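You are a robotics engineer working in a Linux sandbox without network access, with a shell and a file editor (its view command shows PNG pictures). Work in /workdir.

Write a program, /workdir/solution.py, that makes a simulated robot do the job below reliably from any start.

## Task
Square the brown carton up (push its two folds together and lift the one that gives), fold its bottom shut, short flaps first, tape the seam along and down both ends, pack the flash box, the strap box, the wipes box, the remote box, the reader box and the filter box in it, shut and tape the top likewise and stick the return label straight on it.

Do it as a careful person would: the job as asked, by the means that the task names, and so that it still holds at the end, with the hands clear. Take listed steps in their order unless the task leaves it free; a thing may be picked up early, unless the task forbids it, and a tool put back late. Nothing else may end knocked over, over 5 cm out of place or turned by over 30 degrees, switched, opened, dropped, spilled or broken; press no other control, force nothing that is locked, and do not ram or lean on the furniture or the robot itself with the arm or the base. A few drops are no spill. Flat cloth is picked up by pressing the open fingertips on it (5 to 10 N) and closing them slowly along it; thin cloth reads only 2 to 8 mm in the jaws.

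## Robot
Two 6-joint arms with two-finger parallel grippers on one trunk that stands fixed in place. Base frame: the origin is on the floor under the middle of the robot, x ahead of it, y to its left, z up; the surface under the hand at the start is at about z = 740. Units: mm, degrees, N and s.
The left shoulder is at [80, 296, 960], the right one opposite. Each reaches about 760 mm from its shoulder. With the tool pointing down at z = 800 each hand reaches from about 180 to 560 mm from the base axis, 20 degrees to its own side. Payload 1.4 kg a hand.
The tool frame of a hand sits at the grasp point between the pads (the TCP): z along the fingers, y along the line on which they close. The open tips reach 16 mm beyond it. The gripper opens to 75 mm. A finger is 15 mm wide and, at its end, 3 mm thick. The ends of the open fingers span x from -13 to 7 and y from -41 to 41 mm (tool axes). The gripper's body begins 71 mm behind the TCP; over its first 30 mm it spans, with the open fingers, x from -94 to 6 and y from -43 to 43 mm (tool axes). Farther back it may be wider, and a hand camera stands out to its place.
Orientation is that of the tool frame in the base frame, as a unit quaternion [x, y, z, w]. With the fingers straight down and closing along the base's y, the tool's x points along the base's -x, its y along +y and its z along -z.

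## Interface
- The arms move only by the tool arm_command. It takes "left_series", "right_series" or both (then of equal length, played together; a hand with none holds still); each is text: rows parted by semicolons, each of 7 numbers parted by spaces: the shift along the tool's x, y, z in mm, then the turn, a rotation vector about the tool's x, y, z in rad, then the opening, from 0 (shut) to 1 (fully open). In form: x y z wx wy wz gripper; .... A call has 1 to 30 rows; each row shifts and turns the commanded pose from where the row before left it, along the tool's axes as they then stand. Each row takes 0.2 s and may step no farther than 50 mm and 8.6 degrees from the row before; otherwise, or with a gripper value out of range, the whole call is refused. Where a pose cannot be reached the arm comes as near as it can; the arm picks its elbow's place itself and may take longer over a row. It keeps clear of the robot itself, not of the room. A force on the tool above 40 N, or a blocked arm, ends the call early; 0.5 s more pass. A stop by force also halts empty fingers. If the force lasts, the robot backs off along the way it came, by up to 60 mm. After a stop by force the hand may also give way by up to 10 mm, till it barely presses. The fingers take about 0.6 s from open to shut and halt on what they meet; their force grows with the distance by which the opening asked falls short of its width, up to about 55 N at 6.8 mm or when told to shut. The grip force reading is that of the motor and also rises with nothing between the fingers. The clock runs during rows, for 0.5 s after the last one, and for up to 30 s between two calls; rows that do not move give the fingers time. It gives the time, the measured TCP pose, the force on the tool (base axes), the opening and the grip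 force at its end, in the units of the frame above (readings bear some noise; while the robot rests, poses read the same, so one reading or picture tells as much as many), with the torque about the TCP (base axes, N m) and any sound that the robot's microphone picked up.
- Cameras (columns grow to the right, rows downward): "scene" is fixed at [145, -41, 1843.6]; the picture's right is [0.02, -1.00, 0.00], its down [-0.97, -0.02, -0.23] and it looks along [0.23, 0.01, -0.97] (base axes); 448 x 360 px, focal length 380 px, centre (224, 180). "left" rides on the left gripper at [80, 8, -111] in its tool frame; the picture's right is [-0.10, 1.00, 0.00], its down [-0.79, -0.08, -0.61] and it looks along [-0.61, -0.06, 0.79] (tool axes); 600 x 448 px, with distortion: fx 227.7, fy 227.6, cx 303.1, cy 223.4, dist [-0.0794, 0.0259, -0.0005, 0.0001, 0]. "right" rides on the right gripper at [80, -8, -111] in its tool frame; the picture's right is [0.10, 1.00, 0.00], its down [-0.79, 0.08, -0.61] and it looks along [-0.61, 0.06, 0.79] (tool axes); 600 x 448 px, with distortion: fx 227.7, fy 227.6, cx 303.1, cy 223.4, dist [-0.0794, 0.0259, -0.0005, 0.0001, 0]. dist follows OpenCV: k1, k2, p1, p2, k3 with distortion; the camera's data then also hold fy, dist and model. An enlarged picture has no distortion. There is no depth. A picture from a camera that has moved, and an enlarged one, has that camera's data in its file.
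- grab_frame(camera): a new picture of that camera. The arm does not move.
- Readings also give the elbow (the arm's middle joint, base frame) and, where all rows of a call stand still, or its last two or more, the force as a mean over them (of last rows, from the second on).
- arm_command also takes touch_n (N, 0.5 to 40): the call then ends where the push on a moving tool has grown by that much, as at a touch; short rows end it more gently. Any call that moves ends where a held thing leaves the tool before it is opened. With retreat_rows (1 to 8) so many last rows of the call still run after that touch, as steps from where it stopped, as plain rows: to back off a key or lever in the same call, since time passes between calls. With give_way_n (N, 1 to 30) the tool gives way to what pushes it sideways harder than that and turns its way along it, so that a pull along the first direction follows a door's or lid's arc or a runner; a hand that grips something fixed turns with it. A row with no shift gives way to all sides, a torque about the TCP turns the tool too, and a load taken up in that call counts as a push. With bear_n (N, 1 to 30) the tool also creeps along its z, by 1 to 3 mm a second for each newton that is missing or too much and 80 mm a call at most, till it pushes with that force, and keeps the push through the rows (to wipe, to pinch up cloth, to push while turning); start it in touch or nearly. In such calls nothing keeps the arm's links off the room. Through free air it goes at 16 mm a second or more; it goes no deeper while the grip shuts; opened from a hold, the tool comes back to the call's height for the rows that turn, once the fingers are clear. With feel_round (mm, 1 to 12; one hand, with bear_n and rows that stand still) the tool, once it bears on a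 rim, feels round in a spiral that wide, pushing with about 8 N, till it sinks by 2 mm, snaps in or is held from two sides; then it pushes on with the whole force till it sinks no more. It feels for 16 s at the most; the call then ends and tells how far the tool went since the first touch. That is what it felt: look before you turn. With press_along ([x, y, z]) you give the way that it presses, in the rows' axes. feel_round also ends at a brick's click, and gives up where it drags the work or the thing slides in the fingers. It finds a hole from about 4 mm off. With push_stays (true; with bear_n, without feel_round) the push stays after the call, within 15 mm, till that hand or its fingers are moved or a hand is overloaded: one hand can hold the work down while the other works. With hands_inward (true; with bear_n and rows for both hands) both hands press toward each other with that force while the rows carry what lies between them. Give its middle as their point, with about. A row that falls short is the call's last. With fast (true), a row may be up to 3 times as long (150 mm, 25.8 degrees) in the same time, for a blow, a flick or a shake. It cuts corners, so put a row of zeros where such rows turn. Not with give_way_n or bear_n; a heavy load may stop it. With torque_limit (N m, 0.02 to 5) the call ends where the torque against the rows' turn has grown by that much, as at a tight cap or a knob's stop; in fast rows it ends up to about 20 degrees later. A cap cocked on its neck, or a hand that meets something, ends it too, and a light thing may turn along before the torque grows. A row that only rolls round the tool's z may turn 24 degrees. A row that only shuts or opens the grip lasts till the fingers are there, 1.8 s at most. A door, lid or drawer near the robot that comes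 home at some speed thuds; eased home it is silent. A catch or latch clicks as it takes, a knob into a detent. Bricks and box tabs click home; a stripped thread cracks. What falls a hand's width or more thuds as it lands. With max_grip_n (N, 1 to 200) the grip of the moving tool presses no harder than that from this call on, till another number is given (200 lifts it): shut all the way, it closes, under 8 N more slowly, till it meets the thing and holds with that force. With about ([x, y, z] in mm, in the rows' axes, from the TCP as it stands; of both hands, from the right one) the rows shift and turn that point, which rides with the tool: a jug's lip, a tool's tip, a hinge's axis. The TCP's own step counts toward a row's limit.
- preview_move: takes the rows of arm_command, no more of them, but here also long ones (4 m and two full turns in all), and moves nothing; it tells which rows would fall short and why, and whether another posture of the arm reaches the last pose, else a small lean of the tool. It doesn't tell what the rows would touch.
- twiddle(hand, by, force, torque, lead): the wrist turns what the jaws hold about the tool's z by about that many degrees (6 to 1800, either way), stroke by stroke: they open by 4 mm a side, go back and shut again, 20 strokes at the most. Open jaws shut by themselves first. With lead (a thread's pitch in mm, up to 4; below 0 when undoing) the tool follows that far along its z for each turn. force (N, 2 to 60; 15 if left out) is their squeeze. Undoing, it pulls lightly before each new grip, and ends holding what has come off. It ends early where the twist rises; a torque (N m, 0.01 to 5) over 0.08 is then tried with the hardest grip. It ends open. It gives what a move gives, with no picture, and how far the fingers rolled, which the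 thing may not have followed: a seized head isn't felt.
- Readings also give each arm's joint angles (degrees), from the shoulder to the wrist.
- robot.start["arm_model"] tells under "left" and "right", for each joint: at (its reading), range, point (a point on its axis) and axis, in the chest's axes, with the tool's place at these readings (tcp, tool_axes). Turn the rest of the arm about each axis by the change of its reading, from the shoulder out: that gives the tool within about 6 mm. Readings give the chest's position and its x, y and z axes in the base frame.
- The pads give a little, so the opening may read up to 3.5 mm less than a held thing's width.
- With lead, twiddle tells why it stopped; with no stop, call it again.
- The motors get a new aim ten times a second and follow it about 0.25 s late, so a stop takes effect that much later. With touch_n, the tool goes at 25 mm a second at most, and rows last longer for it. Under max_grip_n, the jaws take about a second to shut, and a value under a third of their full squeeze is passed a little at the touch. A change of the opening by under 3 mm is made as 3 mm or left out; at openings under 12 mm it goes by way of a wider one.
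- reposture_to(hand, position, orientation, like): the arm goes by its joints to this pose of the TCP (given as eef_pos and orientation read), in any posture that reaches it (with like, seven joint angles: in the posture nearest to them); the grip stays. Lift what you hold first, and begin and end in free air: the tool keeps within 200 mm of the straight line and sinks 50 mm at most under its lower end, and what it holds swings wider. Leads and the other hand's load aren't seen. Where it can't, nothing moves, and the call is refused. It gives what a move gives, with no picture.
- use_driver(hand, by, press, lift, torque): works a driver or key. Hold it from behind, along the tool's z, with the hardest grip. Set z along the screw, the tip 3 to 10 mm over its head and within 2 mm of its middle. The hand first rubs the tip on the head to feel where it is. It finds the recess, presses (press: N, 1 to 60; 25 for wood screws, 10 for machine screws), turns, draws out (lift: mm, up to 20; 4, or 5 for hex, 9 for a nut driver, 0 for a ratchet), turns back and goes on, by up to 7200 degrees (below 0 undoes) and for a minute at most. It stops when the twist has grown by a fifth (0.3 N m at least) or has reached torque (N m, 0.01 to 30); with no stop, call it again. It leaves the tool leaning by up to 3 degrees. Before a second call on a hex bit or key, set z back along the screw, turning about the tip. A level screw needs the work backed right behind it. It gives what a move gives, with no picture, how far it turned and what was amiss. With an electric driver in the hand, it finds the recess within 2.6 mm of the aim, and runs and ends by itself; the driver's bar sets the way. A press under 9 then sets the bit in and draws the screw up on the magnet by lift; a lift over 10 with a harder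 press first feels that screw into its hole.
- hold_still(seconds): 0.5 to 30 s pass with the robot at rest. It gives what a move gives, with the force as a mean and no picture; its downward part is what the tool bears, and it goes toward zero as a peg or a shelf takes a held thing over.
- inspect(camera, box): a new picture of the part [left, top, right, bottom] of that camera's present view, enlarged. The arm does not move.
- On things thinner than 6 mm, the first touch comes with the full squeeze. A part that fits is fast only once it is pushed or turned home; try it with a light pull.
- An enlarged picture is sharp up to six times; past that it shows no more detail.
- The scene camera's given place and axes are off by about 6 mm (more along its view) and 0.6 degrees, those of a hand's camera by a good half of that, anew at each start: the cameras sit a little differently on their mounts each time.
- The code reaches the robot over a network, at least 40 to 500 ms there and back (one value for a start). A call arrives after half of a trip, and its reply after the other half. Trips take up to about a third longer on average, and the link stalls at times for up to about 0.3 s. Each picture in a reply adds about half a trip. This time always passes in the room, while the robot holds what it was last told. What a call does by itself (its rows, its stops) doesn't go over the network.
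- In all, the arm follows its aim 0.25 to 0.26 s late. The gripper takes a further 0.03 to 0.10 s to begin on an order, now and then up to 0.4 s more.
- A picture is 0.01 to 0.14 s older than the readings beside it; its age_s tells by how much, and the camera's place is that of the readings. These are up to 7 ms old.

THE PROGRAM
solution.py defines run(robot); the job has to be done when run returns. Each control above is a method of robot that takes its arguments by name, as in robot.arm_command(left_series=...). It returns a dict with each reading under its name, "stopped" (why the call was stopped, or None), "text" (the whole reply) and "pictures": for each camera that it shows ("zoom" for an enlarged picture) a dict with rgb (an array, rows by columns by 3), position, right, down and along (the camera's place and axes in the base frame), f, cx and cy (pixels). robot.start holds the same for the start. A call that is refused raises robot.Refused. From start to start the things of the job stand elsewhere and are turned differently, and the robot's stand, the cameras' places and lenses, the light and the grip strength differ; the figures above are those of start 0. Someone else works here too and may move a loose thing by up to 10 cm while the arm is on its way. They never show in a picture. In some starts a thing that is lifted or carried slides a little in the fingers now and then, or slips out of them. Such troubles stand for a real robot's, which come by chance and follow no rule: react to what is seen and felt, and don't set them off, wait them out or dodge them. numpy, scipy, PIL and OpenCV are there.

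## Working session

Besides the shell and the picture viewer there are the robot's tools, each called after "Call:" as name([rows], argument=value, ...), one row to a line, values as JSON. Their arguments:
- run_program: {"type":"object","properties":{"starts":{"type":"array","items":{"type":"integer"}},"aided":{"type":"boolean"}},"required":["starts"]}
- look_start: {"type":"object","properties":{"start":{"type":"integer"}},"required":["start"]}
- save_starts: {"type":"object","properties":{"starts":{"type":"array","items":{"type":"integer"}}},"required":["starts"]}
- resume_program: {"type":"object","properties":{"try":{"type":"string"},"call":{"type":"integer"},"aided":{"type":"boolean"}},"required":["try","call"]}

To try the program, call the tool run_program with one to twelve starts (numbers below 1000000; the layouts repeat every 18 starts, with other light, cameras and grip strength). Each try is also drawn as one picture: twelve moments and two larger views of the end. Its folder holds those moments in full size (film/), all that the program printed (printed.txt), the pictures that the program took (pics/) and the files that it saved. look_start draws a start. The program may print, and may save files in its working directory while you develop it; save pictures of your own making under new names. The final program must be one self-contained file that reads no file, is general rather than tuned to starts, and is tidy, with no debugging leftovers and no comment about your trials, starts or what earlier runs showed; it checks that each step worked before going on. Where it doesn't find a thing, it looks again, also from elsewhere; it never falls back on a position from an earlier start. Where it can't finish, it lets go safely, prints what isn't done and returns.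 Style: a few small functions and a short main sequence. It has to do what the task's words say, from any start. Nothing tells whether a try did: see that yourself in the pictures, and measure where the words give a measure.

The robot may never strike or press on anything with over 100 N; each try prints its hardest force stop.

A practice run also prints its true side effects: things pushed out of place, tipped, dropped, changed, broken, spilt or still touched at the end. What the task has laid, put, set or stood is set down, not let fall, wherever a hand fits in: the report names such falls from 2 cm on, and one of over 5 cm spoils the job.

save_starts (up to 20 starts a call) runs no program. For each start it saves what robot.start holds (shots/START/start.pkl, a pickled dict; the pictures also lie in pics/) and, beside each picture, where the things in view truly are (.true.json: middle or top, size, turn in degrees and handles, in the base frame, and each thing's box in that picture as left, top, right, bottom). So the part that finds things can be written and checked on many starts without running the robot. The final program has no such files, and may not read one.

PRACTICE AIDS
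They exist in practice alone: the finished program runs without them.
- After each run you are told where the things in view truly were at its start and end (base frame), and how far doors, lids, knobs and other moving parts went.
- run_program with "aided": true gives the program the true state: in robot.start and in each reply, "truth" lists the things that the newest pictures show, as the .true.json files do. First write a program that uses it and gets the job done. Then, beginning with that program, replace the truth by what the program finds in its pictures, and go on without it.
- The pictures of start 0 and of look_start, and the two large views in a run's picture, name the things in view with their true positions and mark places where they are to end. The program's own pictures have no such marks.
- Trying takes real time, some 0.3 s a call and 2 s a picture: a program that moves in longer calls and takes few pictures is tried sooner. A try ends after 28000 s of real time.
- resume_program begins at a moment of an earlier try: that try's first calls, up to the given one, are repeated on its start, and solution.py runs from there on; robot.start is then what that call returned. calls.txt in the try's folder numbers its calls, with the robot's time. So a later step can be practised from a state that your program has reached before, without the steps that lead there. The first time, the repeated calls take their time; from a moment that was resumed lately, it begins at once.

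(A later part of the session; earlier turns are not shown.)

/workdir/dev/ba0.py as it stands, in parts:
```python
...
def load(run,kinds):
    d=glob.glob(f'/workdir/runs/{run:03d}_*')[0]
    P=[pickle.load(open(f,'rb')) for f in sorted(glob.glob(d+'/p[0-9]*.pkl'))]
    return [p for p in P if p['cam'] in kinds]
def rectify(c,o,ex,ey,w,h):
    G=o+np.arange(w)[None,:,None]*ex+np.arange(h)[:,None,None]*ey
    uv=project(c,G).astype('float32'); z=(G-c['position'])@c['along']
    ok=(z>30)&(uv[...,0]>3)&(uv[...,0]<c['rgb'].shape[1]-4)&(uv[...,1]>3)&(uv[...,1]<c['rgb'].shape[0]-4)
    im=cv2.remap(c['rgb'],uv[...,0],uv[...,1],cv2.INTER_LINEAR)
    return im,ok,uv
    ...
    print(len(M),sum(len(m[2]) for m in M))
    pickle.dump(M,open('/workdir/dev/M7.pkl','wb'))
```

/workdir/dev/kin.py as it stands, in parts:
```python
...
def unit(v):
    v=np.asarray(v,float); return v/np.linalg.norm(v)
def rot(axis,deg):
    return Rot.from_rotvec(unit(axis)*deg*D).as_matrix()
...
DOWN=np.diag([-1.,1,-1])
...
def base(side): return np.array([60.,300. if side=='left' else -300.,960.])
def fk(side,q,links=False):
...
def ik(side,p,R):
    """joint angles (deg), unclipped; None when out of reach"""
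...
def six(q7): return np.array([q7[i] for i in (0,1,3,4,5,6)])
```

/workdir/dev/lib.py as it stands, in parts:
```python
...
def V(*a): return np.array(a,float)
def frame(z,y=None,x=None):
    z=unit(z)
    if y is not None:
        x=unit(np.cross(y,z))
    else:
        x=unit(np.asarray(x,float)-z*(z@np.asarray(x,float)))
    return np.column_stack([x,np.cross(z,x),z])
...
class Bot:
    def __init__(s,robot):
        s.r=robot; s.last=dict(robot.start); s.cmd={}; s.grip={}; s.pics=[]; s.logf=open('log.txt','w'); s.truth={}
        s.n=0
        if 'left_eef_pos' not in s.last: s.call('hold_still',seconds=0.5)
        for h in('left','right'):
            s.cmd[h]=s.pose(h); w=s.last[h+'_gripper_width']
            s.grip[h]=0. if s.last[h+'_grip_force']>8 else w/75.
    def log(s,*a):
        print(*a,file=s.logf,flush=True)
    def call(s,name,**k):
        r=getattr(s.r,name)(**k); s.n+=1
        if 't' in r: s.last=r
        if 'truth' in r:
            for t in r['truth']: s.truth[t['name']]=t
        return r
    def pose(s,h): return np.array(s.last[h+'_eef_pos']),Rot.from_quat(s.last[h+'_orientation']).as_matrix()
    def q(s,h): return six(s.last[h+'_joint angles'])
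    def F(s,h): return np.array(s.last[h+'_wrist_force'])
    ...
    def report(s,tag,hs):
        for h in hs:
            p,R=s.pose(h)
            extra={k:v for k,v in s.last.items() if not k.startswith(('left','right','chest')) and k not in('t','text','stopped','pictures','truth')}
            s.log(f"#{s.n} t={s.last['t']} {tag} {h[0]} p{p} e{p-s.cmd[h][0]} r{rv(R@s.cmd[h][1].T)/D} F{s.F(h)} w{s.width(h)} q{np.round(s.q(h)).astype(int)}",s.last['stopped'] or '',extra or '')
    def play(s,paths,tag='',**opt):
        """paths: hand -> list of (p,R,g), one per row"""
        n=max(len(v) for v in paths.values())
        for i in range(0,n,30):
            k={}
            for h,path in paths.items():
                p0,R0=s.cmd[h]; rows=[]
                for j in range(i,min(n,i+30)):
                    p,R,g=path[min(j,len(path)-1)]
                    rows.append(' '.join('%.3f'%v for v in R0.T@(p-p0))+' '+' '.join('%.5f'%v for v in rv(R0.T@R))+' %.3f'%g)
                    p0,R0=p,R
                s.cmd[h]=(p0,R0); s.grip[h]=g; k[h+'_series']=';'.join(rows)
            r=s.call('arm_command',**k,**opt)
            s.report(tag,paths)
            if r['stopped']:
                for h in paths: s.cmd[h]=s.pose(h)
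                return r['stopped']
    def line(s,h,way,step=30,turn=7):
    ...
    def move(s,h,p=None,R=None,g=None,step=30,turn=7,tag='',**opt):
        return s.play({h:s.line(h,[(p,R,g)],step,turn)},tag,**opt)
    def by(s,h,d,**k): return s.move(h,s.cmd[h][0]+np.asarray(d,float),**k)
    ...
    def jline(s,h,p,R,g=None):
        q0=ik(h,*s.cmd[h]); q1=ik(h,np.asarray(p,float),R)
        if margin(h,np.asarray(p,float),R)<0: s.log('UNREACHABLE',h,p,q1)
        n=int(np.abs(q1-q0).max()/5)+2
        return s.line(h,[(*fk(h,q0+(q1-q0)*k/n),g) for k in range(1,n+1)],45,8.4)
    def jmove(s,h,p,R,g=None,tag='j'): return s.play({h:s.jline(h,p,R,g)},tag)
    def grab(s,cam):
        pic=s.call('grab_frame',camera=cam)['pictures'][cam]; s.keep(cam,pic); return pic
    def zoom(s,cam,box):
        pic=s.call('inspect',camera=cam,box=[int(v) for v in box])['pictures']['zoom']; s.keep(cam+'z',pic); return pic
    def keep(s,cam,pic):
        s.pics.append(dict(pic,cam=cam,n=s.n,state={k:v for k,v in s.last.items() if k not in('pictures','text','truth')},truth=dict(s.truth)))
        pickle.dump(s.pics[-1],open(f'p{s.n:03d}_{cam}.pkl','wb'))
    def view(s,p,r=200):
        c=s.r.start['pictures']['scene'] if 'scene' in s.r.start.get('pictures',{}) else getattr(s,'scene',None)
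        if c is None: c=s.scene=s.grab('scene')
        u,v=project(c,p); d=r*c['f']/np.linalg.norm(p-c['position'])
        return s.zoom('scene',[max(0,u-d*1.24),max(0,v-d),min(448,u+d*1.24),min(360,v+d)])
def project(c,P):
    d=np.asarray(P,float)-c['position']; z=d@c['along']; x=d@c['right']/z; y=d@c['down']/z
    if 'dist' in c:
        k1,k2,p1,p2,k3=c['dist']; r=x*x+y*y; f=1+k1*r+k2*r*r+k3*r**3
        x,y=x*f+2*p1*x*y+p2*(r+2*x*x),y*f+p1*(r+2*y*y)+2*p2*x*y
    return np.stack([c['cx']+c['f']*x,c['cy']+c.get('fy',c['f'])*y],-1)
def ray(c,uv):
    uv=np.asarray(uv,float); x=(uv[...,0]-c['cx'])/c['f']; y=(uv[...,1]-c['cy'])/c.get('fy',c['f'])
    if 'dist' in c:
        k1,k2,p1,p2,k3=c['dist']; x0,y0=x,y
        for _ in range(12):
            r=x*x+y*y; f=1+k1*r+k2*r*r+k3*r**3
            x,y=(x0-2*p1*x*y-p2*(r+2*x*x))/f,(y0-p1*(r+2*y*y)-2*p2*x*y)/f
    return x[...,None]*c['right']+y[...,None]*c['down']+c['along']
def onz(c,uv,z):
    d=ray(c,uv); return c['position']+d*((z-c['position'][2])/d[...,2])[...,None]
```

```bash
cd /workdir/dev; cat > ba1.py <<'E'
from ba0 import *
import scipy.sparse as sp
P=load(7,['scenez','rightz','leftz']); M=pickle.load(open('/workdir/dev/M7.pkl','rb'))
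rng=np.random.default_rng(0)
idx=[0 if p['cam']=='scenez' else i-5 for i,p in enumerate(P)]; N=max(idx)+1
I=[];J=[];A=[];B=[]
for i,j,a,b in M:
    ok=np.ones(len(a),bool)
    for c,u in((P[i],a),(P[j],b)):
        if c['cam']!='scenez': ok&=u[:,1]<300
    a,b=a[ok],b[ok]
    if len(a)<8: continue
    k=rng.permutation(len(a))[:25]
    I+=[idx[i]]*len(k);J+=[idx[j]]*len(k);A.append(ray(P[i],a[k]));B.append(ray(P[j],b[k]))
I=np.array(I);J=np.array(J);A=np.vstack(A);B=np.vstack(B)
A/=np.linalg.norm(A,axis=1)[:,None];B/=np.linalg.norm(B,axis=1)[:,None]
C=np.array([P[5+k]['position'] for k in range(N)])
dot=lambda a,b:np.sum(a*b,1)
def lin(c,R):
    a=np.einsum('nij,nj->ni',R[I],A);b=np.einsum('nij,nj->ni',R[J],B); n=np.cross(a,b); d=c[J]-c[I]
    ga=np.cross(a,np.cross(b,d)); gb=np.cross(b,np.cross(d,a))
    s=np.sqrt(dot(ga,ga)+dot(gb,gb))/1000
    r=dot(d,n)/s
    # normalised by the baseline so that shrinking gives no gain
    gd=n/s[:,None]-r[:,None]*d/dot(d,d)[:,None]
    vals=np.hstack([-gd,ga/s[:,None]*D,gd,gb/s[:,None]*D])
    cols=np.hstack([I[:,None]*6+np.arange(6),J[:,None]*6+np.arange(6)])
    return r,sp.csr_matrix((vals.ravel(),(np.repeat(np.arange(len(I)),12),cols.ravel())),shape=(len(I),6*N))
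c=C.copy(); R=np.tile(np.eye(3),(N,1,1))
sig=np.tile([15,15,15,3,3,3.],N); sig[:6]=[6,6,6,.6,.6,.6]
for fs in(50,20,8,3,1):
    for it in range(10):
        r,Jm=lin(c,R); w=1/(1+(r/fs)**2)/fs**2/10
        x=np.hstack([c-C,Rot.from_matrix(R).as_rotvec()/D]).ravel()
        H=(Jm.T@sp.diags(w)@Jm).toarray(); dx=-np.linalg.solve(H+np.diag(sig**-2),Jm.T@(w*r)+x/sig**2).reshape(N,6)
        c=c+dx[:,:3]; R=Rot.from_rotvec(dx[:,3:]*D).as_matrix()@R
        if it in(0,9):print(fs,np.median(abs(r)))
pickle.dump((x.reshape(N,6),H),open('/workdir/dev/X7.pkl','wb'))
cnt=np.bincount(np.r_[I,J],minlength=N)
for k in range(0,N,3):
    p=P[5+k]; print(k,p['cam'],x.reshape(N,6)[k],cnt[k],np.round(six(p['state'][p['cam'][:-1]+'_joint angles'])) if k else '')
E
time python3 ba1.py
```

```text
50 9.87435487000393
50 1.607789845793076
20 1.607690563408139
20 0.8123898398878511
8 0.8119818885236844
8 0.5476562014507738
3 0.5485449447876023
3 0.4329977069796833
1 0.4326117753429044
1 0.38216981296200625
0 scenez [ 2.5  0.8  0.1  0.1  0.5 -1.4] 1996 
3 rightz [ 3.2  5.9 -4.9  0.1 -1.  -0.1] 405 [49. 40. 55. 55. 86. 85.]
6 rightz [ 0.   2.6 -1.2  0.  -0.1  0.3] 220 [ 42.  10.  87.  47. 130. -56.]
9 rightz [-2.4 -0.5 -6.6 -0.7 -1.5 -0.3] 856 [ 2. 36. 56. 73. 35. 82.]
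12 rightz [ 1.8  5.4 -0.6  0.1  0.2  0.4] 524 [ 42.  22.  91.  47. 100. -61.]
15 rightz [ 0.9 -2.4 -8.5 -0.1 -1.3 -0.4] 260 [16. 58. 33. 73. 41. 59.]
18 rightz [ 1.8  0.5 -1.5 -0.6 -1.1 -0.3] 1089 [16. 10. 97. 32. 66. 60.]
21 rightz [ 2.   0.3  6.4 -0.2  0.6  0.2] 331 [ 50.   0. 121.  -1. 138. -76.]
24 rightz [-0.   1.2 -1.4 -0.2 -0.2 -0.4] 36 [ 42.  43.  72.  34. 104.  49.]
27 rightz [ 2.6  1.7  0.8 -0.7 -0.4 -0.9] 786 [ 50.  27. 111. -28. 115. 106.]
30 rightz [ 4.3  2.2 -1.9 -0.2 -0.8  0.3] 752 [ 21.  33.  50.  64.  83. -23.]
33 leftz [ 6.8 -1.8  3.4  1.5  2.5  0.7] 401 [-18.  21.  71.  84.  48.  27.]
36 leftz [ -6.6 -19.9 -32.7   4.3  -6.1   3.6] 166 [ 25.  60.  39.  78. 100. -77.]
39 leftz [-3.1 -3.2  1.4 -0.4 -2.7  1. ] 409 [ 35.  -5. 102.  74. 135.  -9.]
42 leftz [-3.4 -4.8 -5.5  1.2  0.7  1.4] 132 [-6. 36. 70. 66. 57. 38.]
45 leftz [  0.8 -12.   -6.2   0.3  -1.8   1.9] 769 [20. 24. 75. 59. 99. 91.]
48 leftz [ 5.2 -9.9  1.9 -0.7 -0.8  1.8] 715 [ 25.  29.  68.  49. 106. 106.]
51 leftz [ 9.8 -3.9 -0.4  1.7  1.1  1.6] 293 [-23.  16.  91.  66.  74.  50.]
54 leftz [ 5.6 -3.1  1.9 -0.1 -0.8 -1.1] 8 [ 61.  21.  98.  75. 124. 100.]
57 leftz [-6.8  4.   5.2 -2.  -1.   1.5] 1108 [ 63. -18. 116.  58. 129. -17.]
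60 leftz [-8.  -0.2  6.2 -0.7 -3.3  0.3] 714 [ 44.  20. 107.  59. 135. -62.]
real	0m1.082s
user	0m1.161s
sys	0m0.093s
```

```bash
cd /workdir/dev; cat > ba2.py <<'E'
exec(open('ba1.py').read().split('c=C.copy()')[0])
np.set_printoptions(precision=2)
hand=[None]+[P[5+k]['cam'][:-1] for k in range(1,N)]
Q=[None]+[ik(hand[k],V(*P[5+k]['state'][hand[k]+'_eef_pos']),Rot.from_quat(P[5+k]['state'][hand[k]+'_orientation']).as_matrix()) for k in range(1,N)]
Q=[None]+[six(P[5+k]['state'][hand[k]+'_joint angles']) for k in range(1,N)]
def camframe(c): return np.column_stack([c['right'],c['down'],c['along']])
MASS=[1.4,1.0,.45,.4,.7]
def torque(h,q):
    def U(q):
        L=fk(h,q,True); pts=[(L[0]+L[1])/2,(L[1]+L[2])/2,(L[2]+L[3])/2,L[3]*.6+L[4]*.4,L[4]]
        return sum(m*p[2] for m,p in zip(MASS,pts))*9.81e-3
    return np.array([-(U(q+e*.01)-U(q-e*.01))/(.02*D) for e in np.eye(6)])
TQ=[None]+[torque(hand[k],Q[k]) for k in range(1,N)]
def poses(th,model):
    c=C.copy(); R=np.tile(np.eye(3),(N,1,1))
    c[0]+=th[:3]; R[0]=Rot.from_rotvec(th[3:6]*D).as_matrix()
    n=(len(th)-6)//2
    for k in range(1,N):
        h=hand[k]; t=th[6:6+n] if h=='right' else th[6+n:]
        p0,R0=fk(h,Q[k]); p1,R1=model(h,k,t[6:])
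        c[k]=p1+R1@(R0.T@(C[k]-p0)+t[:3]); R[k]=R1@Rot.from_rotvec(t[3:6]*D).as_matrix()@R0.T
    return c,R
def fit(model,sg,free=(.3,.03)):
    sig=np.r_[[6,6,6,.6,.6,.6],[3,3,3,.4,.4,.4],sg,[3,3,3,.4,.4,.4],sg]; th=np.zeros(len(sig)); e=np.zeros((N,6))
    se=np.tile([free[0]]*3+[free[1]]*3,N)
    for fs in(50,20,10,8,4,3,2,1,1,1):
        c0,R0=poses(th,model); c=c0+e[:,:3]; R=Rot.from_rotvec(e[:,3:]*D).as_matrix()@R0
        r,Jm=lin(c,R); w=1/(1+(r/fs)**2)/fs**2/3
        G=[]
        for d in np.eye(len(th)):
            c1,R1=poses(th+d*1e-3,model); G.append(np.hstack([c1-c0,Rot.from_matrix(R1@R0.transpose(0,2,1)).as_rotvec()/D]).ravel()/1e-3)
        G=np.hstack([np.array(G).T,np.eye(6*N)]); H=G.T@(Jm.T@sp.diags(w)@Jm).toarray()@G; S=np.r_[sig,se]**-2
        dx=-np.linalg.solve(H+np.diag(S),G.T@(Jm.T@(w*r))+np.r_[th,e.ravel()]*S)
        th+=dx[:len(th)]; e+=dx[len(th):].reshape(N,6)
    good=np.bincount(np.r_[I,J],minlength=N)>200
    n=(len(th)-6)//2
    print('res',np.median(abs(r)),'free rms',np.sqrt((e[good]**2).mean(0)))
    print(' scene',th[:6]);print(' R',th[6:6+n]);print(' L',th[6+n:])
    return th,e,good
if __name__=='__main__':
    fit(lambda h,k,t:fk(h,Q[k]+t),[2]*6,(3,.5))
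    fit(lambda h,k,t:fk(h,Q[k]+t[:6]+t[6:]*TQ[k]),[2]*6+[1]*6,(2,.3))
    fit(lambda h,k,t:fk(h,Q[k]+t[:6]+t[6:12]*TQ[k]+t[12:]*np.tanh(TQ[k]/.05)),[2]*6+[1]*12,(2,.3))
    fit(lambda h,k,t:fk(h,Q[k]+t[:6]+t[6:12]*TQ[k]+t[12:18]*np.sin(Q[k]*D)+t[18:]*np.cos(Q[k]*D)),[2]*6+[1]*18,(2,.3))
E
time python3 ba2.py
```

```text
res 0.3771774139750467 free rms [0.86 0.84 0.94 0.12 0.13 0.13]
 scene [ 4.3   0.07 -5.66 -0.    0.08 -0.21]
 R [-2.93  0.28  3.28 -0.11 -0.24 -0.06  0.11  0.72 -0.34 -1.53  0.38 -1.36]
 L [ 2.94 -0.16 -1.67  0.02  0.17 -0.11  0.73  0.71 -0.7  -0.89  2.24  3.09]
res 0.37926677962453903 free rms [0.61 0.6  0.59 0.06 0.08 0.12]
 scene [ 6.07  0.23 -7.45 -0.01  0.22 -0.27]
 R [-3.33  0.14  3.96 -0.14 -0.18 -0.05  0.14  0.28  0.06 -1.76  0.32 -1.28  0.    0.04 -0.02  0.19  0.23  0.  ]
 L [ 3.08 -0.3  -1.39  0.02  0.23 -0.1   0.67  0.49 -0.61 -1.12  2.19  3.09  0.    0.03  0.01  0.41  0.45  0.  ]
res 0.3790229537026899 free rms [0.62 0.61 0.58 0.05 0.08 0.12]
 scene [ 6.05  0.28 -7.48 -0.    0.22 -0.27]
 R [-3.33  0.13  4.   -0.14 -0.18 -0.05  0.15  0.23  0.06 -1.42  0.33 -1.28  0.    0.04 -0.02  0.19  0.13  0.    0.    0.06  0.01 -0.35  0.04  0.  ]
 L [ 3.08 -0.32 -1.39  0.02  0.22 -0.1   0.65  0.38 -0.38 -1.19  2.19  3.07  0.    0.03 -0.01  0.41  0.3   0.    0.    0.1  -0.1   0.06  0.07  0.  ]
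res 0.3792916454692538 free rms [0.5  0.61 0.59 0.05 0.08 0.11]
 scene [ 6.04  0.28 -6.93  0.    0.21 -0.25]
 R [-3.17  0.04  3.79 -0.13 -0.18 -0.05  0.03  0.03 -0.1  -1.74  0.21 -1.3   0.    0.08 -0.02  0.18  0.15  0.   -0.05 -0.11 -0.11  0.16  0.11 -0.02  0.17  0.14 -0.3  -0.04  0.13 -0.03]
 L [ 3.15 -0.28 -1.12  0.02  0.27 -0.1   0.44  0.26 -0.68 -0.91  1.97  3.02  0.    0.08 -0.01  0.39  0.16  0.    0.07 -0.19  0.04 -0.11  0.28 -0.06  0.17  0.03 -0.22 -0.11  0.26  0.11]
real	0m13.906s
user	0m18.100s
sys	0m0.112s
```

```bash
cd /workdir; awk 'NR%9==0' runs/007_start3/log.txt | cut -c1-150
cat > dev/calib.py <<'E'
import cv2, scipy.sparse as sp
from lib import *
def rectify(c,o,ex,ey,w,h):
    G=o+np.arange(w)[None,:,None]*ex+np.arange(h)[:,None,None]*ey
    uv=project(c,G).astype('float32'); z=(G-c['position'])@c['along']
    H,W=c['rgb'].shape[:2]
    ok=(z>30)&(uv[...,0]>3)&(uv[...,0]<W-4)&(uv[...,1]>3)&(uv[...,1]<H-4)
    uv[~ok]=-9
    return cv2.remap(c['rgb'],uv[...,0],uv[...,1],cv2.INTER_LINEAR),ok,uv
def features(c,hand):
    sift=cv2.SIFT_create(nfeatures=1200,contrastThreshold=0.02); out=[]
    for pl in [(V(900,720,760),V(0,-1,0),V(-1,0,0),1400,700),(V(850,550,1100),V(0,-1,0),unit(V(-.45,0,-.89)),900,450)]:
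        im,ok,uv=rectify(c,*pl)
        if hand: ok&=uv[...,1]<.66*c['rgb'].shape[0]+2.2*np.maximum(abs(uv[...,0]-300)-135,0)
        if ok.sum()<5000: out.append(None); continue
        g=cv2.cvtColor(im,cv2.COLOR_RGB2GRAY); g=np.clip(g*(128/np.median(g[ok])),0,255).astype('uint8')
        k,d=sift.detectAndCompute(g,cv2.erode(ok.astype('uint8'),np.ones((9,9))))
        if len(k)<10: out.append(None); continue
        xy=np.array([a.pt for a in k]); r=pl[0]+xy[:,:1]*pl[1]+xy[:,1:]*pl[2]-c['position']
        out.append((r/np.linalg.norm(r,axis=1)[:,None],d,xy))
    return out
def matches(P):
    F=[features(c,c['hand']) for c in P]; bf=cv2.BFMatcher(); I=[];J=[];A=[];B=[]
    for i in range(len(P)):
        for j in range(i):
            if not(P[i]['hand'] or P[j]['hand']): continue
            for a,b in zip(F[i],F[j]):
                if a is None or b is None: continue
                m=np.array([(x.queryIdx,x.trainIdx) for x,y in bf.knnMatch(a[1],b[1],k=2) if x.distance<.72*y.distance])
                if len(m)<9: continue
                H,inl=cv2.findHomography(a[2][m[:,0]],b[2][m[:,1]],cv2.RANSAC,5)
                if H is None or inl.sum()<9: continue
                m=m[inl.ravel()>0]; m=m[::len(m)//30+1]
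                if np.median(np.linalg.norm(a[2][m[:,0]]-b[2][m[:,1]],axis=1))>300: continue
                I+=[i]*len(m);J+=[j]*len(m);A.append(a[0][m[:,0]]);B.append(b[0][m[:,1]])
    return np.array(I),np.array(J),np.vstack(A),np.vstack(B)
def solve(P,M):
    I,J,A,B=M; N=len(P); dot=lambda a,b:np.sum(a*b,1)
    def poses(th):
        cal=dict(scene=th[:6],left=th[6:18],right=th[18:30])
        T=[camfix(cal,c) for c in P]
        return np.array([t[0] for t in T]),np.array([t[1] for t in T])
    sig=np.r_[[5,5,8,.6,.6,.6],([3,3,3,.35,.35,.35]+[.7,.7,1,2.5,2.5,2.5])*2]
    S=np.r_[sig,np.concatenate([[.6]*3+[.08]*3 if c['hand'] else [.01]*3+[.001]*3 for c in P])]**-2
    x=np.zeros(len(S))
    for fs in(60,40,20,12,8,5,3,2,1,1,1):
        c0,R0=poses(x[:30]); e=x[30:].reshape(N,6); c=c0+e[:,:3]; R=Rot.from_rotvec(e[:,3:]*D).as_matrix()@R0
        a=np.einsum('nij,nj->ni',R[I],A);b=np.einsum('nij,nj->ni',R[J],B); n=np.cross(a,b); d=c[J]-c[I]
        ga=np.cross(a,np.cross(b,d)); gb=np.cross(b,np.cross(d,a))
        s=np.sqrt(dot(ga,ga)+dot(gb,gb))[:,None]/1000; r=dot(d,n)/s[:,0]
        gd=n/s-r[:,None]*d/dot(d,d)[:,None]
        cols=np.hstack([I[:,None]*6+np.arange(6),J[:,None]*6+np.arange(6)])
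        Jm=sp.csr_matrix((np.hstack([-gd,ga/s*D,gd,gb/s*D]).ravel(),(np.repeat(np.arange(len(I)),12),cols.ravel())),shape=(len(I),6*N))
        w=1/(1+(r/fs)**2)/fs**2/2; G=[]
        for step in np.eye(30)*1e-3:
            c1,R1=poses(x[:30]+step); G.append(np.hstack([c1-c0,Rot.from_matrix(R1@R0.transpose(0,2,1)).as_rotvec()/D]).ravel()*1e3)
        G=np.hstack([np.array(G).T,np.eye(6*N)]); H=G.T@(Jm.T@sp.diags(w)@Jm).toarray()@G+np.diag(S)
        x-=np.linalg.solve(H,G.T@(Jm.T@(w*r))+x*S)
    return dict(scene=x[:6],left=x[6:18],right=x[18:30]),np.median(abs(r)),np.linalg.inv(H)[:30,:30]
E
cat >> dev/lib.py <<'E'
def sag(h,q):
    """how far (deg) the joints give under the arm's own weight"""
    sh,el,wr,w,m,_=fk(h,q,True); s=1 if h=='left' else -1
    t=np.cross(Z,unit((sh-base(h)))); n=np.cross(t,unit(w-wr))*-1
    loads=[(1.4,(sh+el)/2),(1.,(el+wr)/2),(.45,(wr+w)/2),(.4,.6*w+.4*m),(.7,m)]
    tq=lambda at,axis,k: sum(np.cross(p-at,-Z*kg*9.81e-3)@axis for kg,p in loads[k:])
    return V(0,.035*tq(sh,t,0),0,.3*tq(wr,t,2),.3*tq(w,n*s,3),0)
def truefk(cal,h,q): return fk(h,q+cal[h][6:]+sag(h,q))
def camfix(cal,c):
    """true place of a picture's camera and the turn that corrects its axes"""
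    h=c['hand']
    if not h: return c['position']+cal['scene'][:3],Rot.from_rotvec(cal['scene'][3:]*D).as_matrix()
    p0,R0=fk(h,c['q']); p1,R1=truefk(cal,h,c['q'])
    return p1+R1@(R0.T@(c['position']-p0)+cal[h][:3]),R1@Rot.from_rotvec(cal[h][3:6]*D).as_matrix()@R0.T
def fixed(cal,c):
    p,R=camfix(cal,c); return dict(c,position=p,right=R@c['right'],down=R@c['down'],along=R@c['along'])
E
cat > dev/ba3.py <<'E'
from ba0 import load
from calib import *
import time
np.set_printoptions(precision=2)
P=load(7,['scenez','rightz','leftz'])
for c in P:
    c['hand']=None if c['cam']=='scenez' else c['cam'][:-1]
    if c['hand']: c['q']=six(c['state'][c['hand']+'_joint angles'])
import ba2
print(sag('left',ba2.Q[40]),ba2.TQ[40]*V(0,.035,0,.3,.3,0),sag('right',ba2.Q[9]),ba2.TQ[9]*V(0,.035,0,.3,.3,0))
t=time.time();M=matches(P);print(time.time()-t)
cal,r,C=solve(P,M); print(cal,r,time.time()-t); pickle.dump(cal,open('cal3.pkl','wb'))
tests=[(V(400,0,760),DOWN),(V(500,100,800),rot(Y,-30)@DOWN),(V(450,0,900),rot(Y,-80)@DOWN)]
rng=np.random.default_rng(0)
for n in(5,5,8,8,8,12,12):
    k=np.r_[np.arange(6),6+rng.permutation(30)[:n],36+rng.permutation(30)[:n]]
    mp=-np.ones(len(P),int); mp[k]=np.arange(len(k)); ok=(mp[M[0]]>=0)&(mp[M[1]]>=0)
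    c2,r,_=solve([P[i] for i in k],(mp[M[0][ok]],mp[M[1][ok]],M[2][ok],M[3][ok]))
    print(n,ok.sum(),np.array([np.linalg.norm(truefk(cal,h,ik(h,*T))[0]-truefk(c2,h,ik(h,*T))[0]) for h in('left','right') for T in tests]),np.linalg.norm(onz(fixed(cal,P[1]),[224,180],750)-onz(fixed(c2,P[1]),[224,180],750)).round(1))
E
cd dev; python3 ba3.py
```

```text
#33 t=60.9  r p[ 356.    99.2 1027.5] e[-1.  -1.6  1.8] r[ 0.1 -0.3  0.1] F[-0.6 -1.  -0.9] w75.0 q[42 48 32 82 67 53]  
#63 t=123.7  r p[ 328.6 -290.   970.2] e[ 0.7 -0.4 -0.4] r[-0.2  0.5 -0.2] F[0.3 0.  0.3] w75.0 q[-24 -11 127  44  49  19]  
#93 t=180.2  r p[ 427.5 -100.8 1059.2] e[ 1.2  0.8 -3.3] r[0.3 0.1 0.4] F[-0.9 -0.1 -0.2] w75.0 q[ 50   0 121  -1 138 -76]  
#120 t=237.9  r p[458.9 122.  981. ] e[-2.5 -3.7 -2.8] r[-0.3  0.2 -0. ] F[-1.4 -0.1  0.6] w75.0 q[ 50  27 111 -28 115 106]  
#144 t=291.3  l p[393.4  80.1 964.7] e[ 0.8  2.2 -2.4] r[0.5 0.3 0.3] F[ 2.1 -0.8 -0.1] w75.0 q[ 35  -2 119  20 105  46]  
#177 t=349.8  l p[ 273.1  -63.3 1012.8] e[2.6 3.9 0.3] r[ 0.3 -0.1  0.1] F[-0.3  2.4 -1.6] w75.0 q[ 66  17  80  68 121 102]  
#210 t=411.6  l p[ 554.3   72.8 1018.1] e[0.9 1.5 0.7] r[-0.1 -0.1 -0.2] F[-2.2  3.2 -1.2] w75.0 q[ 25  29  69  49 106 106]  
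#243 t=471.5  l p[359.9 249.9 985.3] e[ 1.5 -1.6 -1.7] r[-0.2  0.  -0.2] F[-0.1 -0.9 -0.3] w75.0 q[ 34 -18 136  26 126 -62]  
[ 0.    0.28  0.    0.13 -0.12  0.  ] [-0.    0.28  0.    0.13 -0.12 -0.  ] [0.   0.36 0.   0.11 0.19 0.  ] [-0.    0.36  0.    0.11  0.19 -0.  ]
44.739638805389404
{'scene': array([ 7.38,  0.4 , -8.53,  0.02,  0.34, -0.29]), 'left': array([ 3.87, -0.37, -2.38, -0.03,  0.16, -0.04,  0.54,  0.43, -0.25, -1.34,  2.14,  3.05]), 'right': array([-4.08,  0.06,  4.91, -0.14, -0.14, -0.03,  0.22,  0.05,  0.29, -2.03,  0.29, -1.31])} 0.4480926139869564 54.6699492931366Traceback (most recent call last):
  File "/workdir/dev/ba3.py", line 19, in <module>
    print(n,ok.sum(),np.array([np.linalg.norm(truefk(cal,h,ik(h,*T))[0]-truefk(c2,h,ik(h,*T))[0]) for h in('left','right') for T in tests]),np.linalg.norm(onz(fixed(cal,P[1]),[224,180],750)-onz(fixed(c2,P[1]),[224,180],750)).round(1))
                                              ~~~~~~^^^^^^^^^^^^^^^^
  File "/workdir/dev/lib.py", line 111, in truefk
    def truefk(cal,h,q): return fk(h,q+cal[h][6:]+sag(h,q))
                                     ~^~~~~~~~~~~
TypeError: unsupported operand type(s) for +: 'NoneType' and 'float'
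```

```bash
cd /workdir/dev; cat > ba3.py <<'E'
from ba0 import load
from calib import *
import time,os
np.set_printoptions(precision=2)
P=load(7,['scenez','rightz','leftz'])
for c in P:
    c['hand']=None if c['cam']=='scenez' else c['cam'][:-1]
    if c['hand']: c['q']=six(c['state'][c['hand']+'_joint angles'])
if not os.path.exists('M7b.pkl'): pickle.dump(matches(P),open('M7b.pkl','wb'))
M=pickle.load(open('M7b.pkl','rb'))
cal=pickle.load(open('cal3.pkl','rb'))
def points(cal,P,M):
    I,J,A,B=M; T=[camfix(cal,c) for c in P]; c=np.array([t[0] for t in T]); R=np.array([t[1] for t in T])
    a=np.einsum('nij,nj->ni',R[I],A);b=np.einsum('nij,nj->ni',R[J],B); n=np.cross(a,b); nn=np.linalg.norm(n,axis=1); d=c[J]-c[I]
    ta=np.sum(np.cross(d,b)*n,1)/nn**2; ok=(nn>.25)&(abs(np.sum(d*n,1)/nn)<1.5)
    return (c[I]+a*ta[:,None])[ok]
pts=points(cal,P,M)
for n,t in P[-1]['truth'].items():
    if n.endswith('box') or 'label' in n:
        k=np.linalg.norm(pts[:,:2]-t['centre'][:2],axis=1)<22
        if k.any(): print(n,k.sum(),np.median(pts[k,2])-t['foot_top_z'][1])
im=np.hstack([rectify(fixed(cal,P[i]),V(720,y,z),V(0,-.5,0),V(-.5,0,0),w,720)[0] for i,y,z,w in((0,540,776,400),(1,340,750,840))])
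for y in(315,165,-55): cv2.line(im,(400+(340-y)*2,0),(400+(340-y)*2,720),(255,0,0),1)
for x in(449,551): cv2.line(im,(400,(720-x)*2),(1240,(720-x)*2),(255,0,0),1)
t=P[-1]['truth']['strap box']; R=rot(Z,t['yaw'])
cs=[t['centre']+R@V(a*22,b*45,0) for a,b in((1,1),(1,-1),(-1,-1),(-1,1))]
cv2.polylines(im,[np.array([[(540-p[1])*2,(720-p[0])*2] for p in cs]).round().astype('int32')],True,(0,255,255))
cv2.imwrite('../pics/m.png',im[...,::-1])
tests={'left':[(V(400,100,760),DOWN),(V(500,200,800),rot(Y,-30)@DOWN),(V(450,0,900),rot(Y,-80)@DOWN)],'right':[(V(400,0,760),DOWN),(V(500,-100,800),rot(Y,-30)@DOWN),(V(450,0,900),rot(Y,-80)@DOWN)]}
rng=np.random.default_rng(0)
for n in(5,5,8,8,8,12,12):
    k=np.r_[np.arange(6),6+rng.permutation(30)[:n],36+rng.permutation(30)[:n]]
    mp=-np.ones(len(P),int); mp[k]=np.arange(len(k)); ok=(mp[M[0]]>=0)&(mp[M[1]]>=0)
    c2,r,_=solve([P[i] for i in k],(mp[M[0][ok]],mp[M[1][ok]],M[2][ok],M[3][ok]))
    print(n,ok.sum(),np.array([np.linalg.norm(truefk(cal,h,ik(h,*T))[0]-truefk(c2,h,ik(h,*T))[0]) for h in('left','right') for T in tests[h]]),np.linalg.norm(onz(fixed(cal,P[1]),[224,180],750)-onz(fixed(c2,P[1]),[224,180],750)).round(1))
E
python3 ba3.py
```

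```text
flash box 641 -5.188607627155193
strap box 75 -4.273271685298823
wipes box 521 -6.708473225686134
remote box 37 -7.5724145033623245
reader box 107 -5.941894203971287
filter box 393 -5.769525762189232
return label 56 -7.762526618995366
label feeder 79 -7.092893820382642
5 710 [1.92 2.16 2.01 1.9  2.02 1.78] 1.6
5 1281 [3.59 3.8  3.94 1.58 1.72 1.78] 2.9
8 1268 [11.85 11.22  9.89  4.75  5.7   6.14] 8.3
8 2738 [2.29 2.16 2.08 0.61 0.67 0.74] 1.3
8 2202 [1.43 1.64 2.1  0.91 0.97 1.05] 1.9
12 4847 [0.59 0.71 0.84 0.44 0.48 0.46] 0.6
12 5443 [1.03 1.12 1.31 0.81 0.83 0.8 ] 1.0
```

View /workdir/pics/m.png

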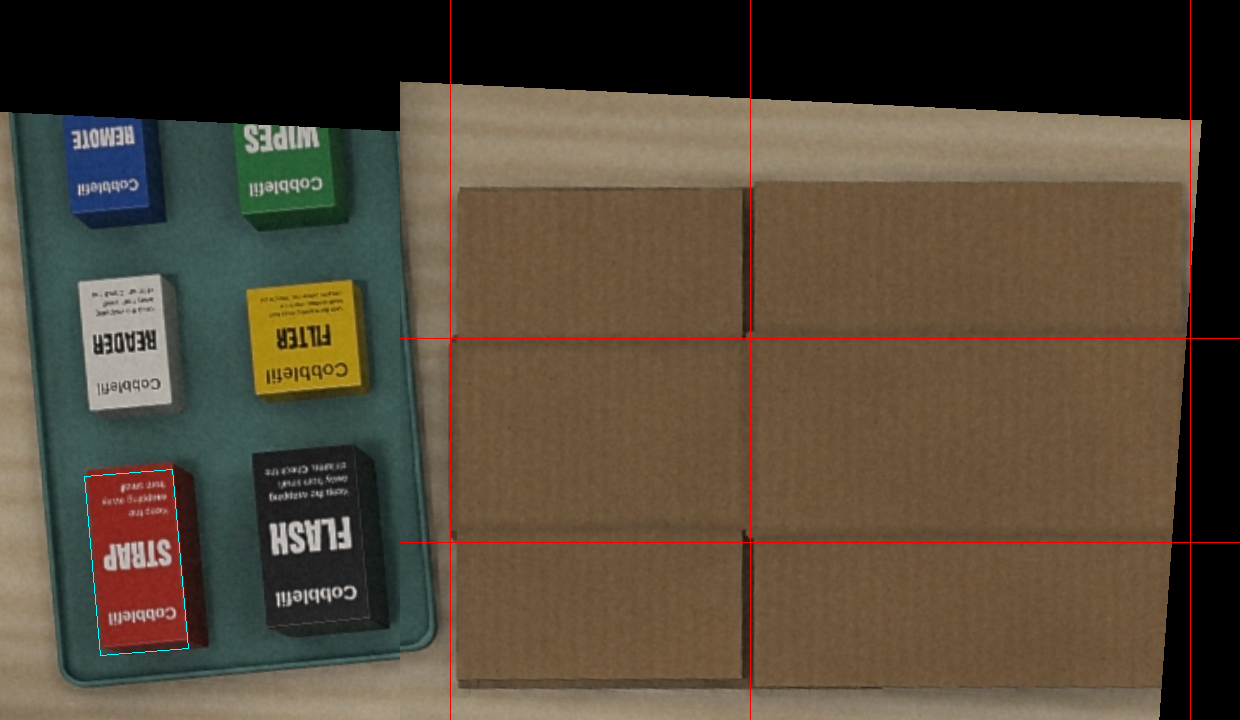

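```bash
cd /workdir/dev; python3 - <<'E'
s=open('lib.py').read()
s=s.replace("""    def __init__(s,robot):
        s.r=robot;""","""    def __init__(s,robot,cal=None):
        s.cal=cal or dict(scene=np.zeros(6),left=np.zeros(12),right=np.zeros(12)); s.raw={}
        s.r=robot;""")
s=s.replace("s.cmd[h]=s.pose(h); w=","s.sync(h); w=")
s=s.replace("""    def pose(s,h): return np.array(s.last[h+'_eef_pos']),Rot.from_quat(s.last[h+'_orientation']).as_matrix()
""","""    def read(s,h): return np.array(s.last[h+'_eef_pos']),Rot.from_quat(s.last[h+'_orientation']).as_matrix()
    def pose(s,h):
        p,R=s.read(h); p0,R0=fk(h,s.q(h)); p1,R1=truefk(s.cal,h,s.q(h))
        return p+p1-p0,R1@R0.T@R
    def sync(s,h): s.cmd[h]=s.pose(h); s.raw[h]=s.read(h)
    def toraw(s,h,p,R):
        q=ik(h,p-s.cal.get('shift',0),R)
        if q is None:
            s.log('OUT OF REACH',h,p)
            return p+s.raw[h][0]-s.cmd[h][0],s.raw[h][1]@s.cmd[h][1].T@R
        return fk(h,q-s.cal[h][6:]-sag(h,q))
""")
s=s.replace("p0,R0=s.cmd[h]; rows=[]","p0,R0=s.raw[h]; rows=[]")
s=s.replace("p,R,g=path[min(j,len(path)-1)]\n","pt,Rt,g=path[min(j,len(path)-1)]; p,R=s.toraw(h,pt,Rt)\n")
s=s.replace("s.cmd[h]=(p0,R0); s.grip","s.cmd[h]=(pt,Rt); s.raw[h]=(p0,R0); s.grip")
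s=s.replace("for h in paths: s.cmd[h]=s.pose(h)","for h in paths: s.sync(h)")
s=s.replace("for k in range(1,n+1)],45,8.4)","for k in range(1,n+1)],45,8)")
s=s.replace("""['pictures'][cam]; s.keep(cam,pic); return pic""","""['pictures'][cam]; return s.keep(cam,pic)""")
s=s.replace("""s.keep(cam+'z',pic); return pic""","""return s.keep(cam+'z',pic)""")
s=s.replace("""        s.pics.append(dict(pic,cam=cam,n=s.n,state={k:v for k,v in s.last.items() if k not in('pictures','text','truth')},truth=dict(s.truth)))
        pickle.dump(s.pics[-1],open(f'p{s.n:03d}_{cam}.pkl','wb'))""","""        h=None if cam.startswith('scene') else cam.rstrip('z')
        pic=dict(pic,cam=cam,hand=h,q=h and s.q(h),n=s.n,state={k:v for k,v in s.last.items() if k not in('pictures','text','truth')},truth=dict(s.truth),poses={a:s.pose(a) for a in s.cmd})
        out=dict(fixed(s.cal,pic),raw={k:pic[k] for k in('position','right','down','along')})
        pickle.dump(out,open(f'p{s.n:03d}_{cam}.pkl','wb')); return out""")
s=s.replace("def truefk(cal,h,q): return fk(h,q+cal[h][6:]+sag(h,q))","""def truefk(cal,h,q):
    p,R=fk(h,q+cal[h][6:]+sag(h,q)); return p+cal.get('shift',0),R""")
s=s.replace("return c['position']+cal['scene'][:3],","return c['position']+cal['scene'][:3]+cal.get('shift',0),")
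s+='''
def cal3():
    c=pickle.load(open('/workdir/dev/cal3.pkl','rb')); c['shift']=V(-1,0,6); return c
'''
open('lib.py','w').write(s)
E
cat > exp.py <<'E'
from lib import *
def run(robot):
    b=Bot(robot,cal3())
    for h,pts in(('right',[(360,-100),(520,-120+40)]),('left',[(355,250),(355,100)])):
        for x,y in pts:
            b.jmove(h,V(x,y,820),DOWN,0); b.move(h,V(x,y,775)); b.by(h,(0,0,-30),step=5,touch_n=4,tag='touch')
            b.call('hold_still',seconds=1); b.report('hold',[h])
            b.by(h,(0,0,40),tag='up');b.call('hold_still',seconds=1); b.report('hold',[h]); b.sync(h)
        if h=='right': b.jmove(h,V(380,-200,900),DOWN,1)
    b.jmove('left',V(250,450,950),rot(Z,30)@DOWN,1)
    f=rot(Z,10)@X; H=V(436,-188,769); R=rot(Z,10)@DOWN
    b.jmove('right',V(300,-350,900),DOWN,1); b.view(V(525,-155,770),170)
    b.jmove('right',H+f*30+Z*80,R,.8); b.grab('right')
    b.move('right',H+f*30-Z*8); b.grab('right')
    b.move('right',g=0); b.move('right',g=0)
    b.call('hold_still',seconds=1); b.report('hold',['right']);b.grab('right')
    b.by('right',(0,0,100),step=15)
    b.call('hold_still',seconds=1); b.report('hold',['right']);b.grab('right'); b.log(b.truth.get('red tape gun'))
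    b.jmove('right',V(400,0,950),frame(V(.5,.87,0),y=Z));b.grab('right'); b.grab('scene'); b.log(b.truth.get('red tape gun'))
    b.view(V(560,-90,950),110)
E
cat > ../tools/l <<'E'
#!/bin/bash
d=$(ls -d /workdir/runs/* | tail -1); echo $d; cat $d/log.txt | sed 's/  */ /g; s/\[ /[/g; s/ \]/]/g' | cut -c1-${W:-260} | tail -${1:-100}
E
chmod +x ../tools/l
```

```text
(no output)
```

Call:
run_program(starts=[3], aided=true)

```text
start 3: the program crashed; ended at 11 s after 6 calls; force stops 0; side effects: none; picture: runs/008_start3/film.png
truly, at the start (base frame, mm): brown carton middle [500.0, 205.0, 742.0], turned -90.0 degrees; flash box middle [448.0, 382.0, 764.0], turned 95.0 degrees; brown carton inside top [455.0, 205.0, 818.0], turned -90.0 degrees; strap box middle [439.0, 472.0, 760.0], turned 95.0 degrees; wipes box middle [652.0, 401.0, 758.0], turned 95.0 degrees; remote box middle [651.0, 492.0, 757.0], turned 95.0 degrees; reader box middle [549.0, 482.0, 755.0], turned 95.0 degrees; filter box middle [552.0, 392.0, 754.0], turned 95.0 degrees; return label middle [574.0, -310.0, 815.0], turned -90.0 degrees; brown carton back bottom flap middle [411.0, 55.0, 751.0], turned to 0.0 degrees (shut 90.0, open 0.0); brown carton front bottom flap middle [411.0, 205.0, 742.0], turned to 0.0 degrees (shut 90.0, open 0.0); brown carton back wall middle [500.0, 55.0, 751.0], turned to 178.0 degrees (shut 90.0, open 0.0); brown carton left bottom flap middle [415.0, 240.0, 748.0], turned to 0.0 degrees (shut 90.0, open 0.0); brown carton left wall middle [500.0, 240.0, 748.0], turned to 2.0 degrees (shut 90.0, open 0.0); brown carton back top flap middle [589.0, 55.0, 751.0], turned to 0.0 degrees (shut 90.0, open 0.0); red tape gun middle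 [525.0, -155.0, 769.0], turned 10.0 degrees
truly, at the end (base frame, mm): brown carton middle [500.0, 205.0, 742.0], turned -90.0 degrees; flash box middle [448.0, 382.0, 764.0], turned 95.0 degrees; brown carton inside top [455.0, 205.0, 818.0], turned -90.0 degrees; strap box middle [439.0, 472.0, 760.0], turned 95.0 degrees; wipes box middle [652.0, 401.0, 758.0], turned 95.0 degrees; remote box middle [651.0, 492.0, 757.0], turned 95.0 degrees; reader box middle [549.0, 482.0, 755.0], turned 95.0 degrees; filter box middle [552.0, 392.0, 754.0], turned 95.0 degrees; return label middle [574.0, -310.0, 815.0], turned -90.0 degrees; brown carton right bottom flap middle [415.0, 20.0, 744.0], turned to -0.0 degrees (shut 90.0, open 0.0); brown carton back bottom flap middle [411.0, 55.0, 751.0], turned to 0.0 degrees (shut 90.0, open 0.0); red tape gun middle [525.0, -155.0, 769.0], turned 10.0 degrees; brown carton back wall middle [500.0, 55.0, 751.0], turned to 178.0 degrees (shut 90.0, open 0.0); brown carton back top flap middle [589.0, 55.0, 751.0], turned to 0.0 degrees (shut 90.0, open 0.0); brown carton front bottom flap middle [411.0, 205.0, 742.0], turned to 0.0 degrees (shut 90.0, open 0.0); label feeder middle [600.0, -310.0, 777.0], turned -90.0 degrees
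truly, parts that move: brown carton back bottom flap turns from 90 (shut) to 0 (open) degrees: 0 at the start, 0 to 0 on the way, 0 at the end; brown carton front bottom flap turns from 90 (shut) to 0 (open) degrees: 0 at the start, 0 to 0 on the way, 0 at the end; brown carton back wall turns from 90 (shut) to 0 (open) degrees: 178 at the start, 178 to 178 on the way, 178 at the end; brown carton left bottom flap turns from 90 (shut) to 0 (open) degrees: 0 at the start, 0 to 0 on the way, 0 at the end; brown carton left wall turns from 90 (shut) to 0 (open) degrees: 2 at the start, 2 to 2 on the way, 2 at the end; brown carton back top flap turns from 90 (shut) to 0 (open) degrees: 0 at the start, 0 to 0 on the way, 0 at the end; brown carton right bottom flap turns from 90 (shut) to 0 (open) degrees: -0 at the start, -0 to -0 on the way, -0 at the end
Traceback (most recent call last):
  File "solution.py", line 3, in run
    def run(robot): exp.run(robot)
                    ~~~~~~~^^^^^^^
  File "/workdir/dev/exp.py", line 6, in run
    b.jmove(h,V(x,y,820),DOWN,0); b.move(h,V(x,y,775)); b.by(h,(0,0,-30),step=5,touch_n=4,tag='touch')
    ~~~~~~~^^^^^^^^^^^^^^^^^^^^^
  File "/workdir/dev/lib.py", line 86, in jmove
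    def jmove(s,h,p,R,g=None,tag='j'): return s.play({h:s.jline(h,p,R,g)},tag)
                                                        ~~~~~~~^^^^^^^^^
  File "/workdir/dev/lib.py", line 84, in jline
    n=int(np.abs(q1-q0).max()/5)+2
                 ~~^~~
TypeError: unsupported operand type(s) for -: 'NoneType' and 'float'
```

```bash
cd /workdir; tools/l; tools/pm.py -c 3 -s 1
```

```text
/workdir/runs/008_start3
#1 t=2.1 j r p[360.2 -99.2 820.6] e[0.2 0.8 0.6] r[0.1 -0.4 -0.2] F[0. 0.5 -0.1] w0.0 q[30 36 96 50 90 32] 
#2 t=3.5 r p[360.1 -99.5 777.6] e[0.1 0.5 2.6] r[0.1 -0.5 -0.1] F[-0.3 0.5 1.3] w0.0 q[30 40 98 42 90 32] 
#3 t=5.6 touch r p[359.9 -98. 758.3] e[-0.1 2. 13.3] r[-0.1 -0.2 0.2] F[-0.4 -0.6 -0.1] w0.0 q[30 44 98 40 90 32] stopped in row 6 (right hand): the force on the tool changed by as much as was asked; the commanded pose now lies on the row's line, as far along 
#4 t=7.5 hold r p[360.6 -98.7 758.2] e[0.7 -0.7 -0.1] r[-0. 0.1 -0.1] F[-0.2 0.1 0.6] w0.0 q[30 44 98 40 90 32] 
#5 t=8.8 up r p[360. -99.1 794.8] e[0.1 -1.1 -3.5] r[-0.1 0.1 -0.1] F[0.2 1.6 -0.9] w0.0 q[30 39 97 46 90 32] 
#6 t=10.7 hold r p[360. -99. 794.3] e[0.1 -1. -4.] r[-0.1 0.1 -0.1] F[1.5 -1.2 0.2] w0.0 q[30 39 97 46 90 32] 
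UNREACHABLE right [520. -80. 820.] NoneTraceback (most recent call last):
  File "/workdir/tools/pm.py", line 23, in <module>
    W=max(i.width for i in ims)
ValueError: max() iterable argument is empty
```

View /workdir/pics/m.png

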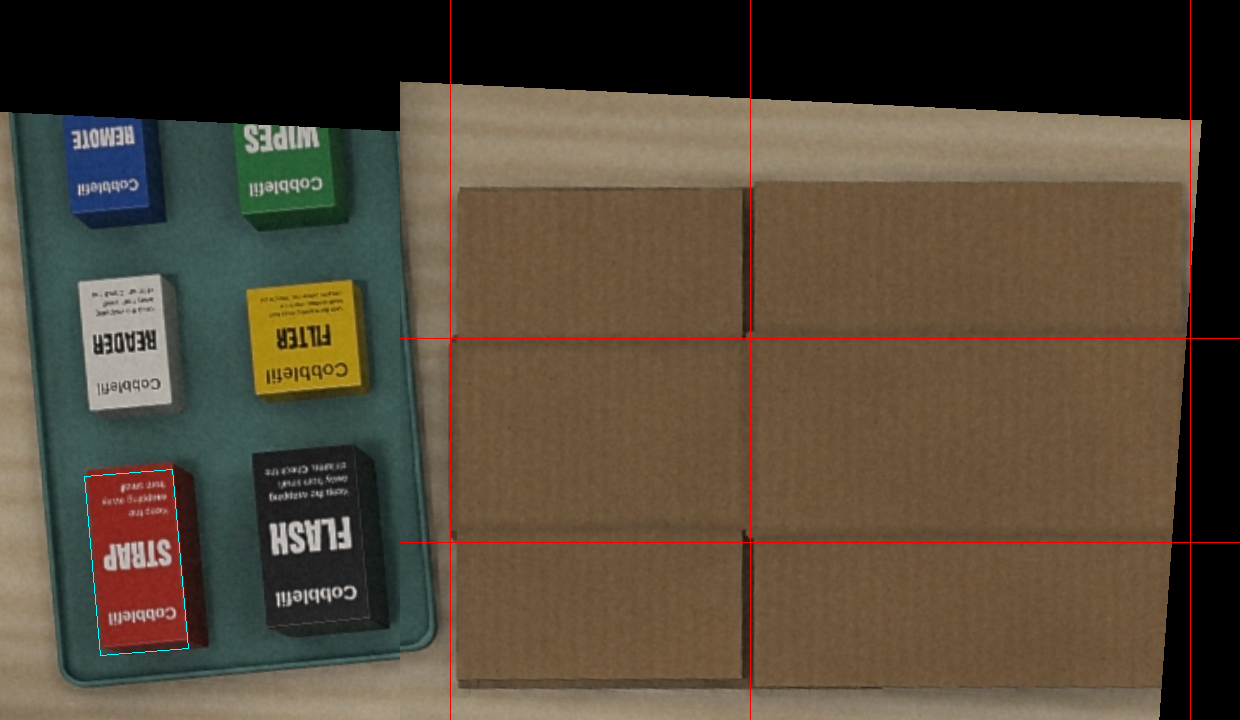

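```bash
cd /workdir; grep -o 'stopped in.*' runs/008*/log.txt; sed -i 's/(520,-120+40)/(440,-100)/' dev/exp.py
```

```text
stopped in row 6 (right hand): the force on the tool changed by as much as was asked; the commanded pose now lies on the row's line, as far along as the tool got {'stopped in row 6 (right hand)': "the force on the tool changed by as much as was asked; the commanded pose now lies on the row's line, as far along as the tool got"}
```

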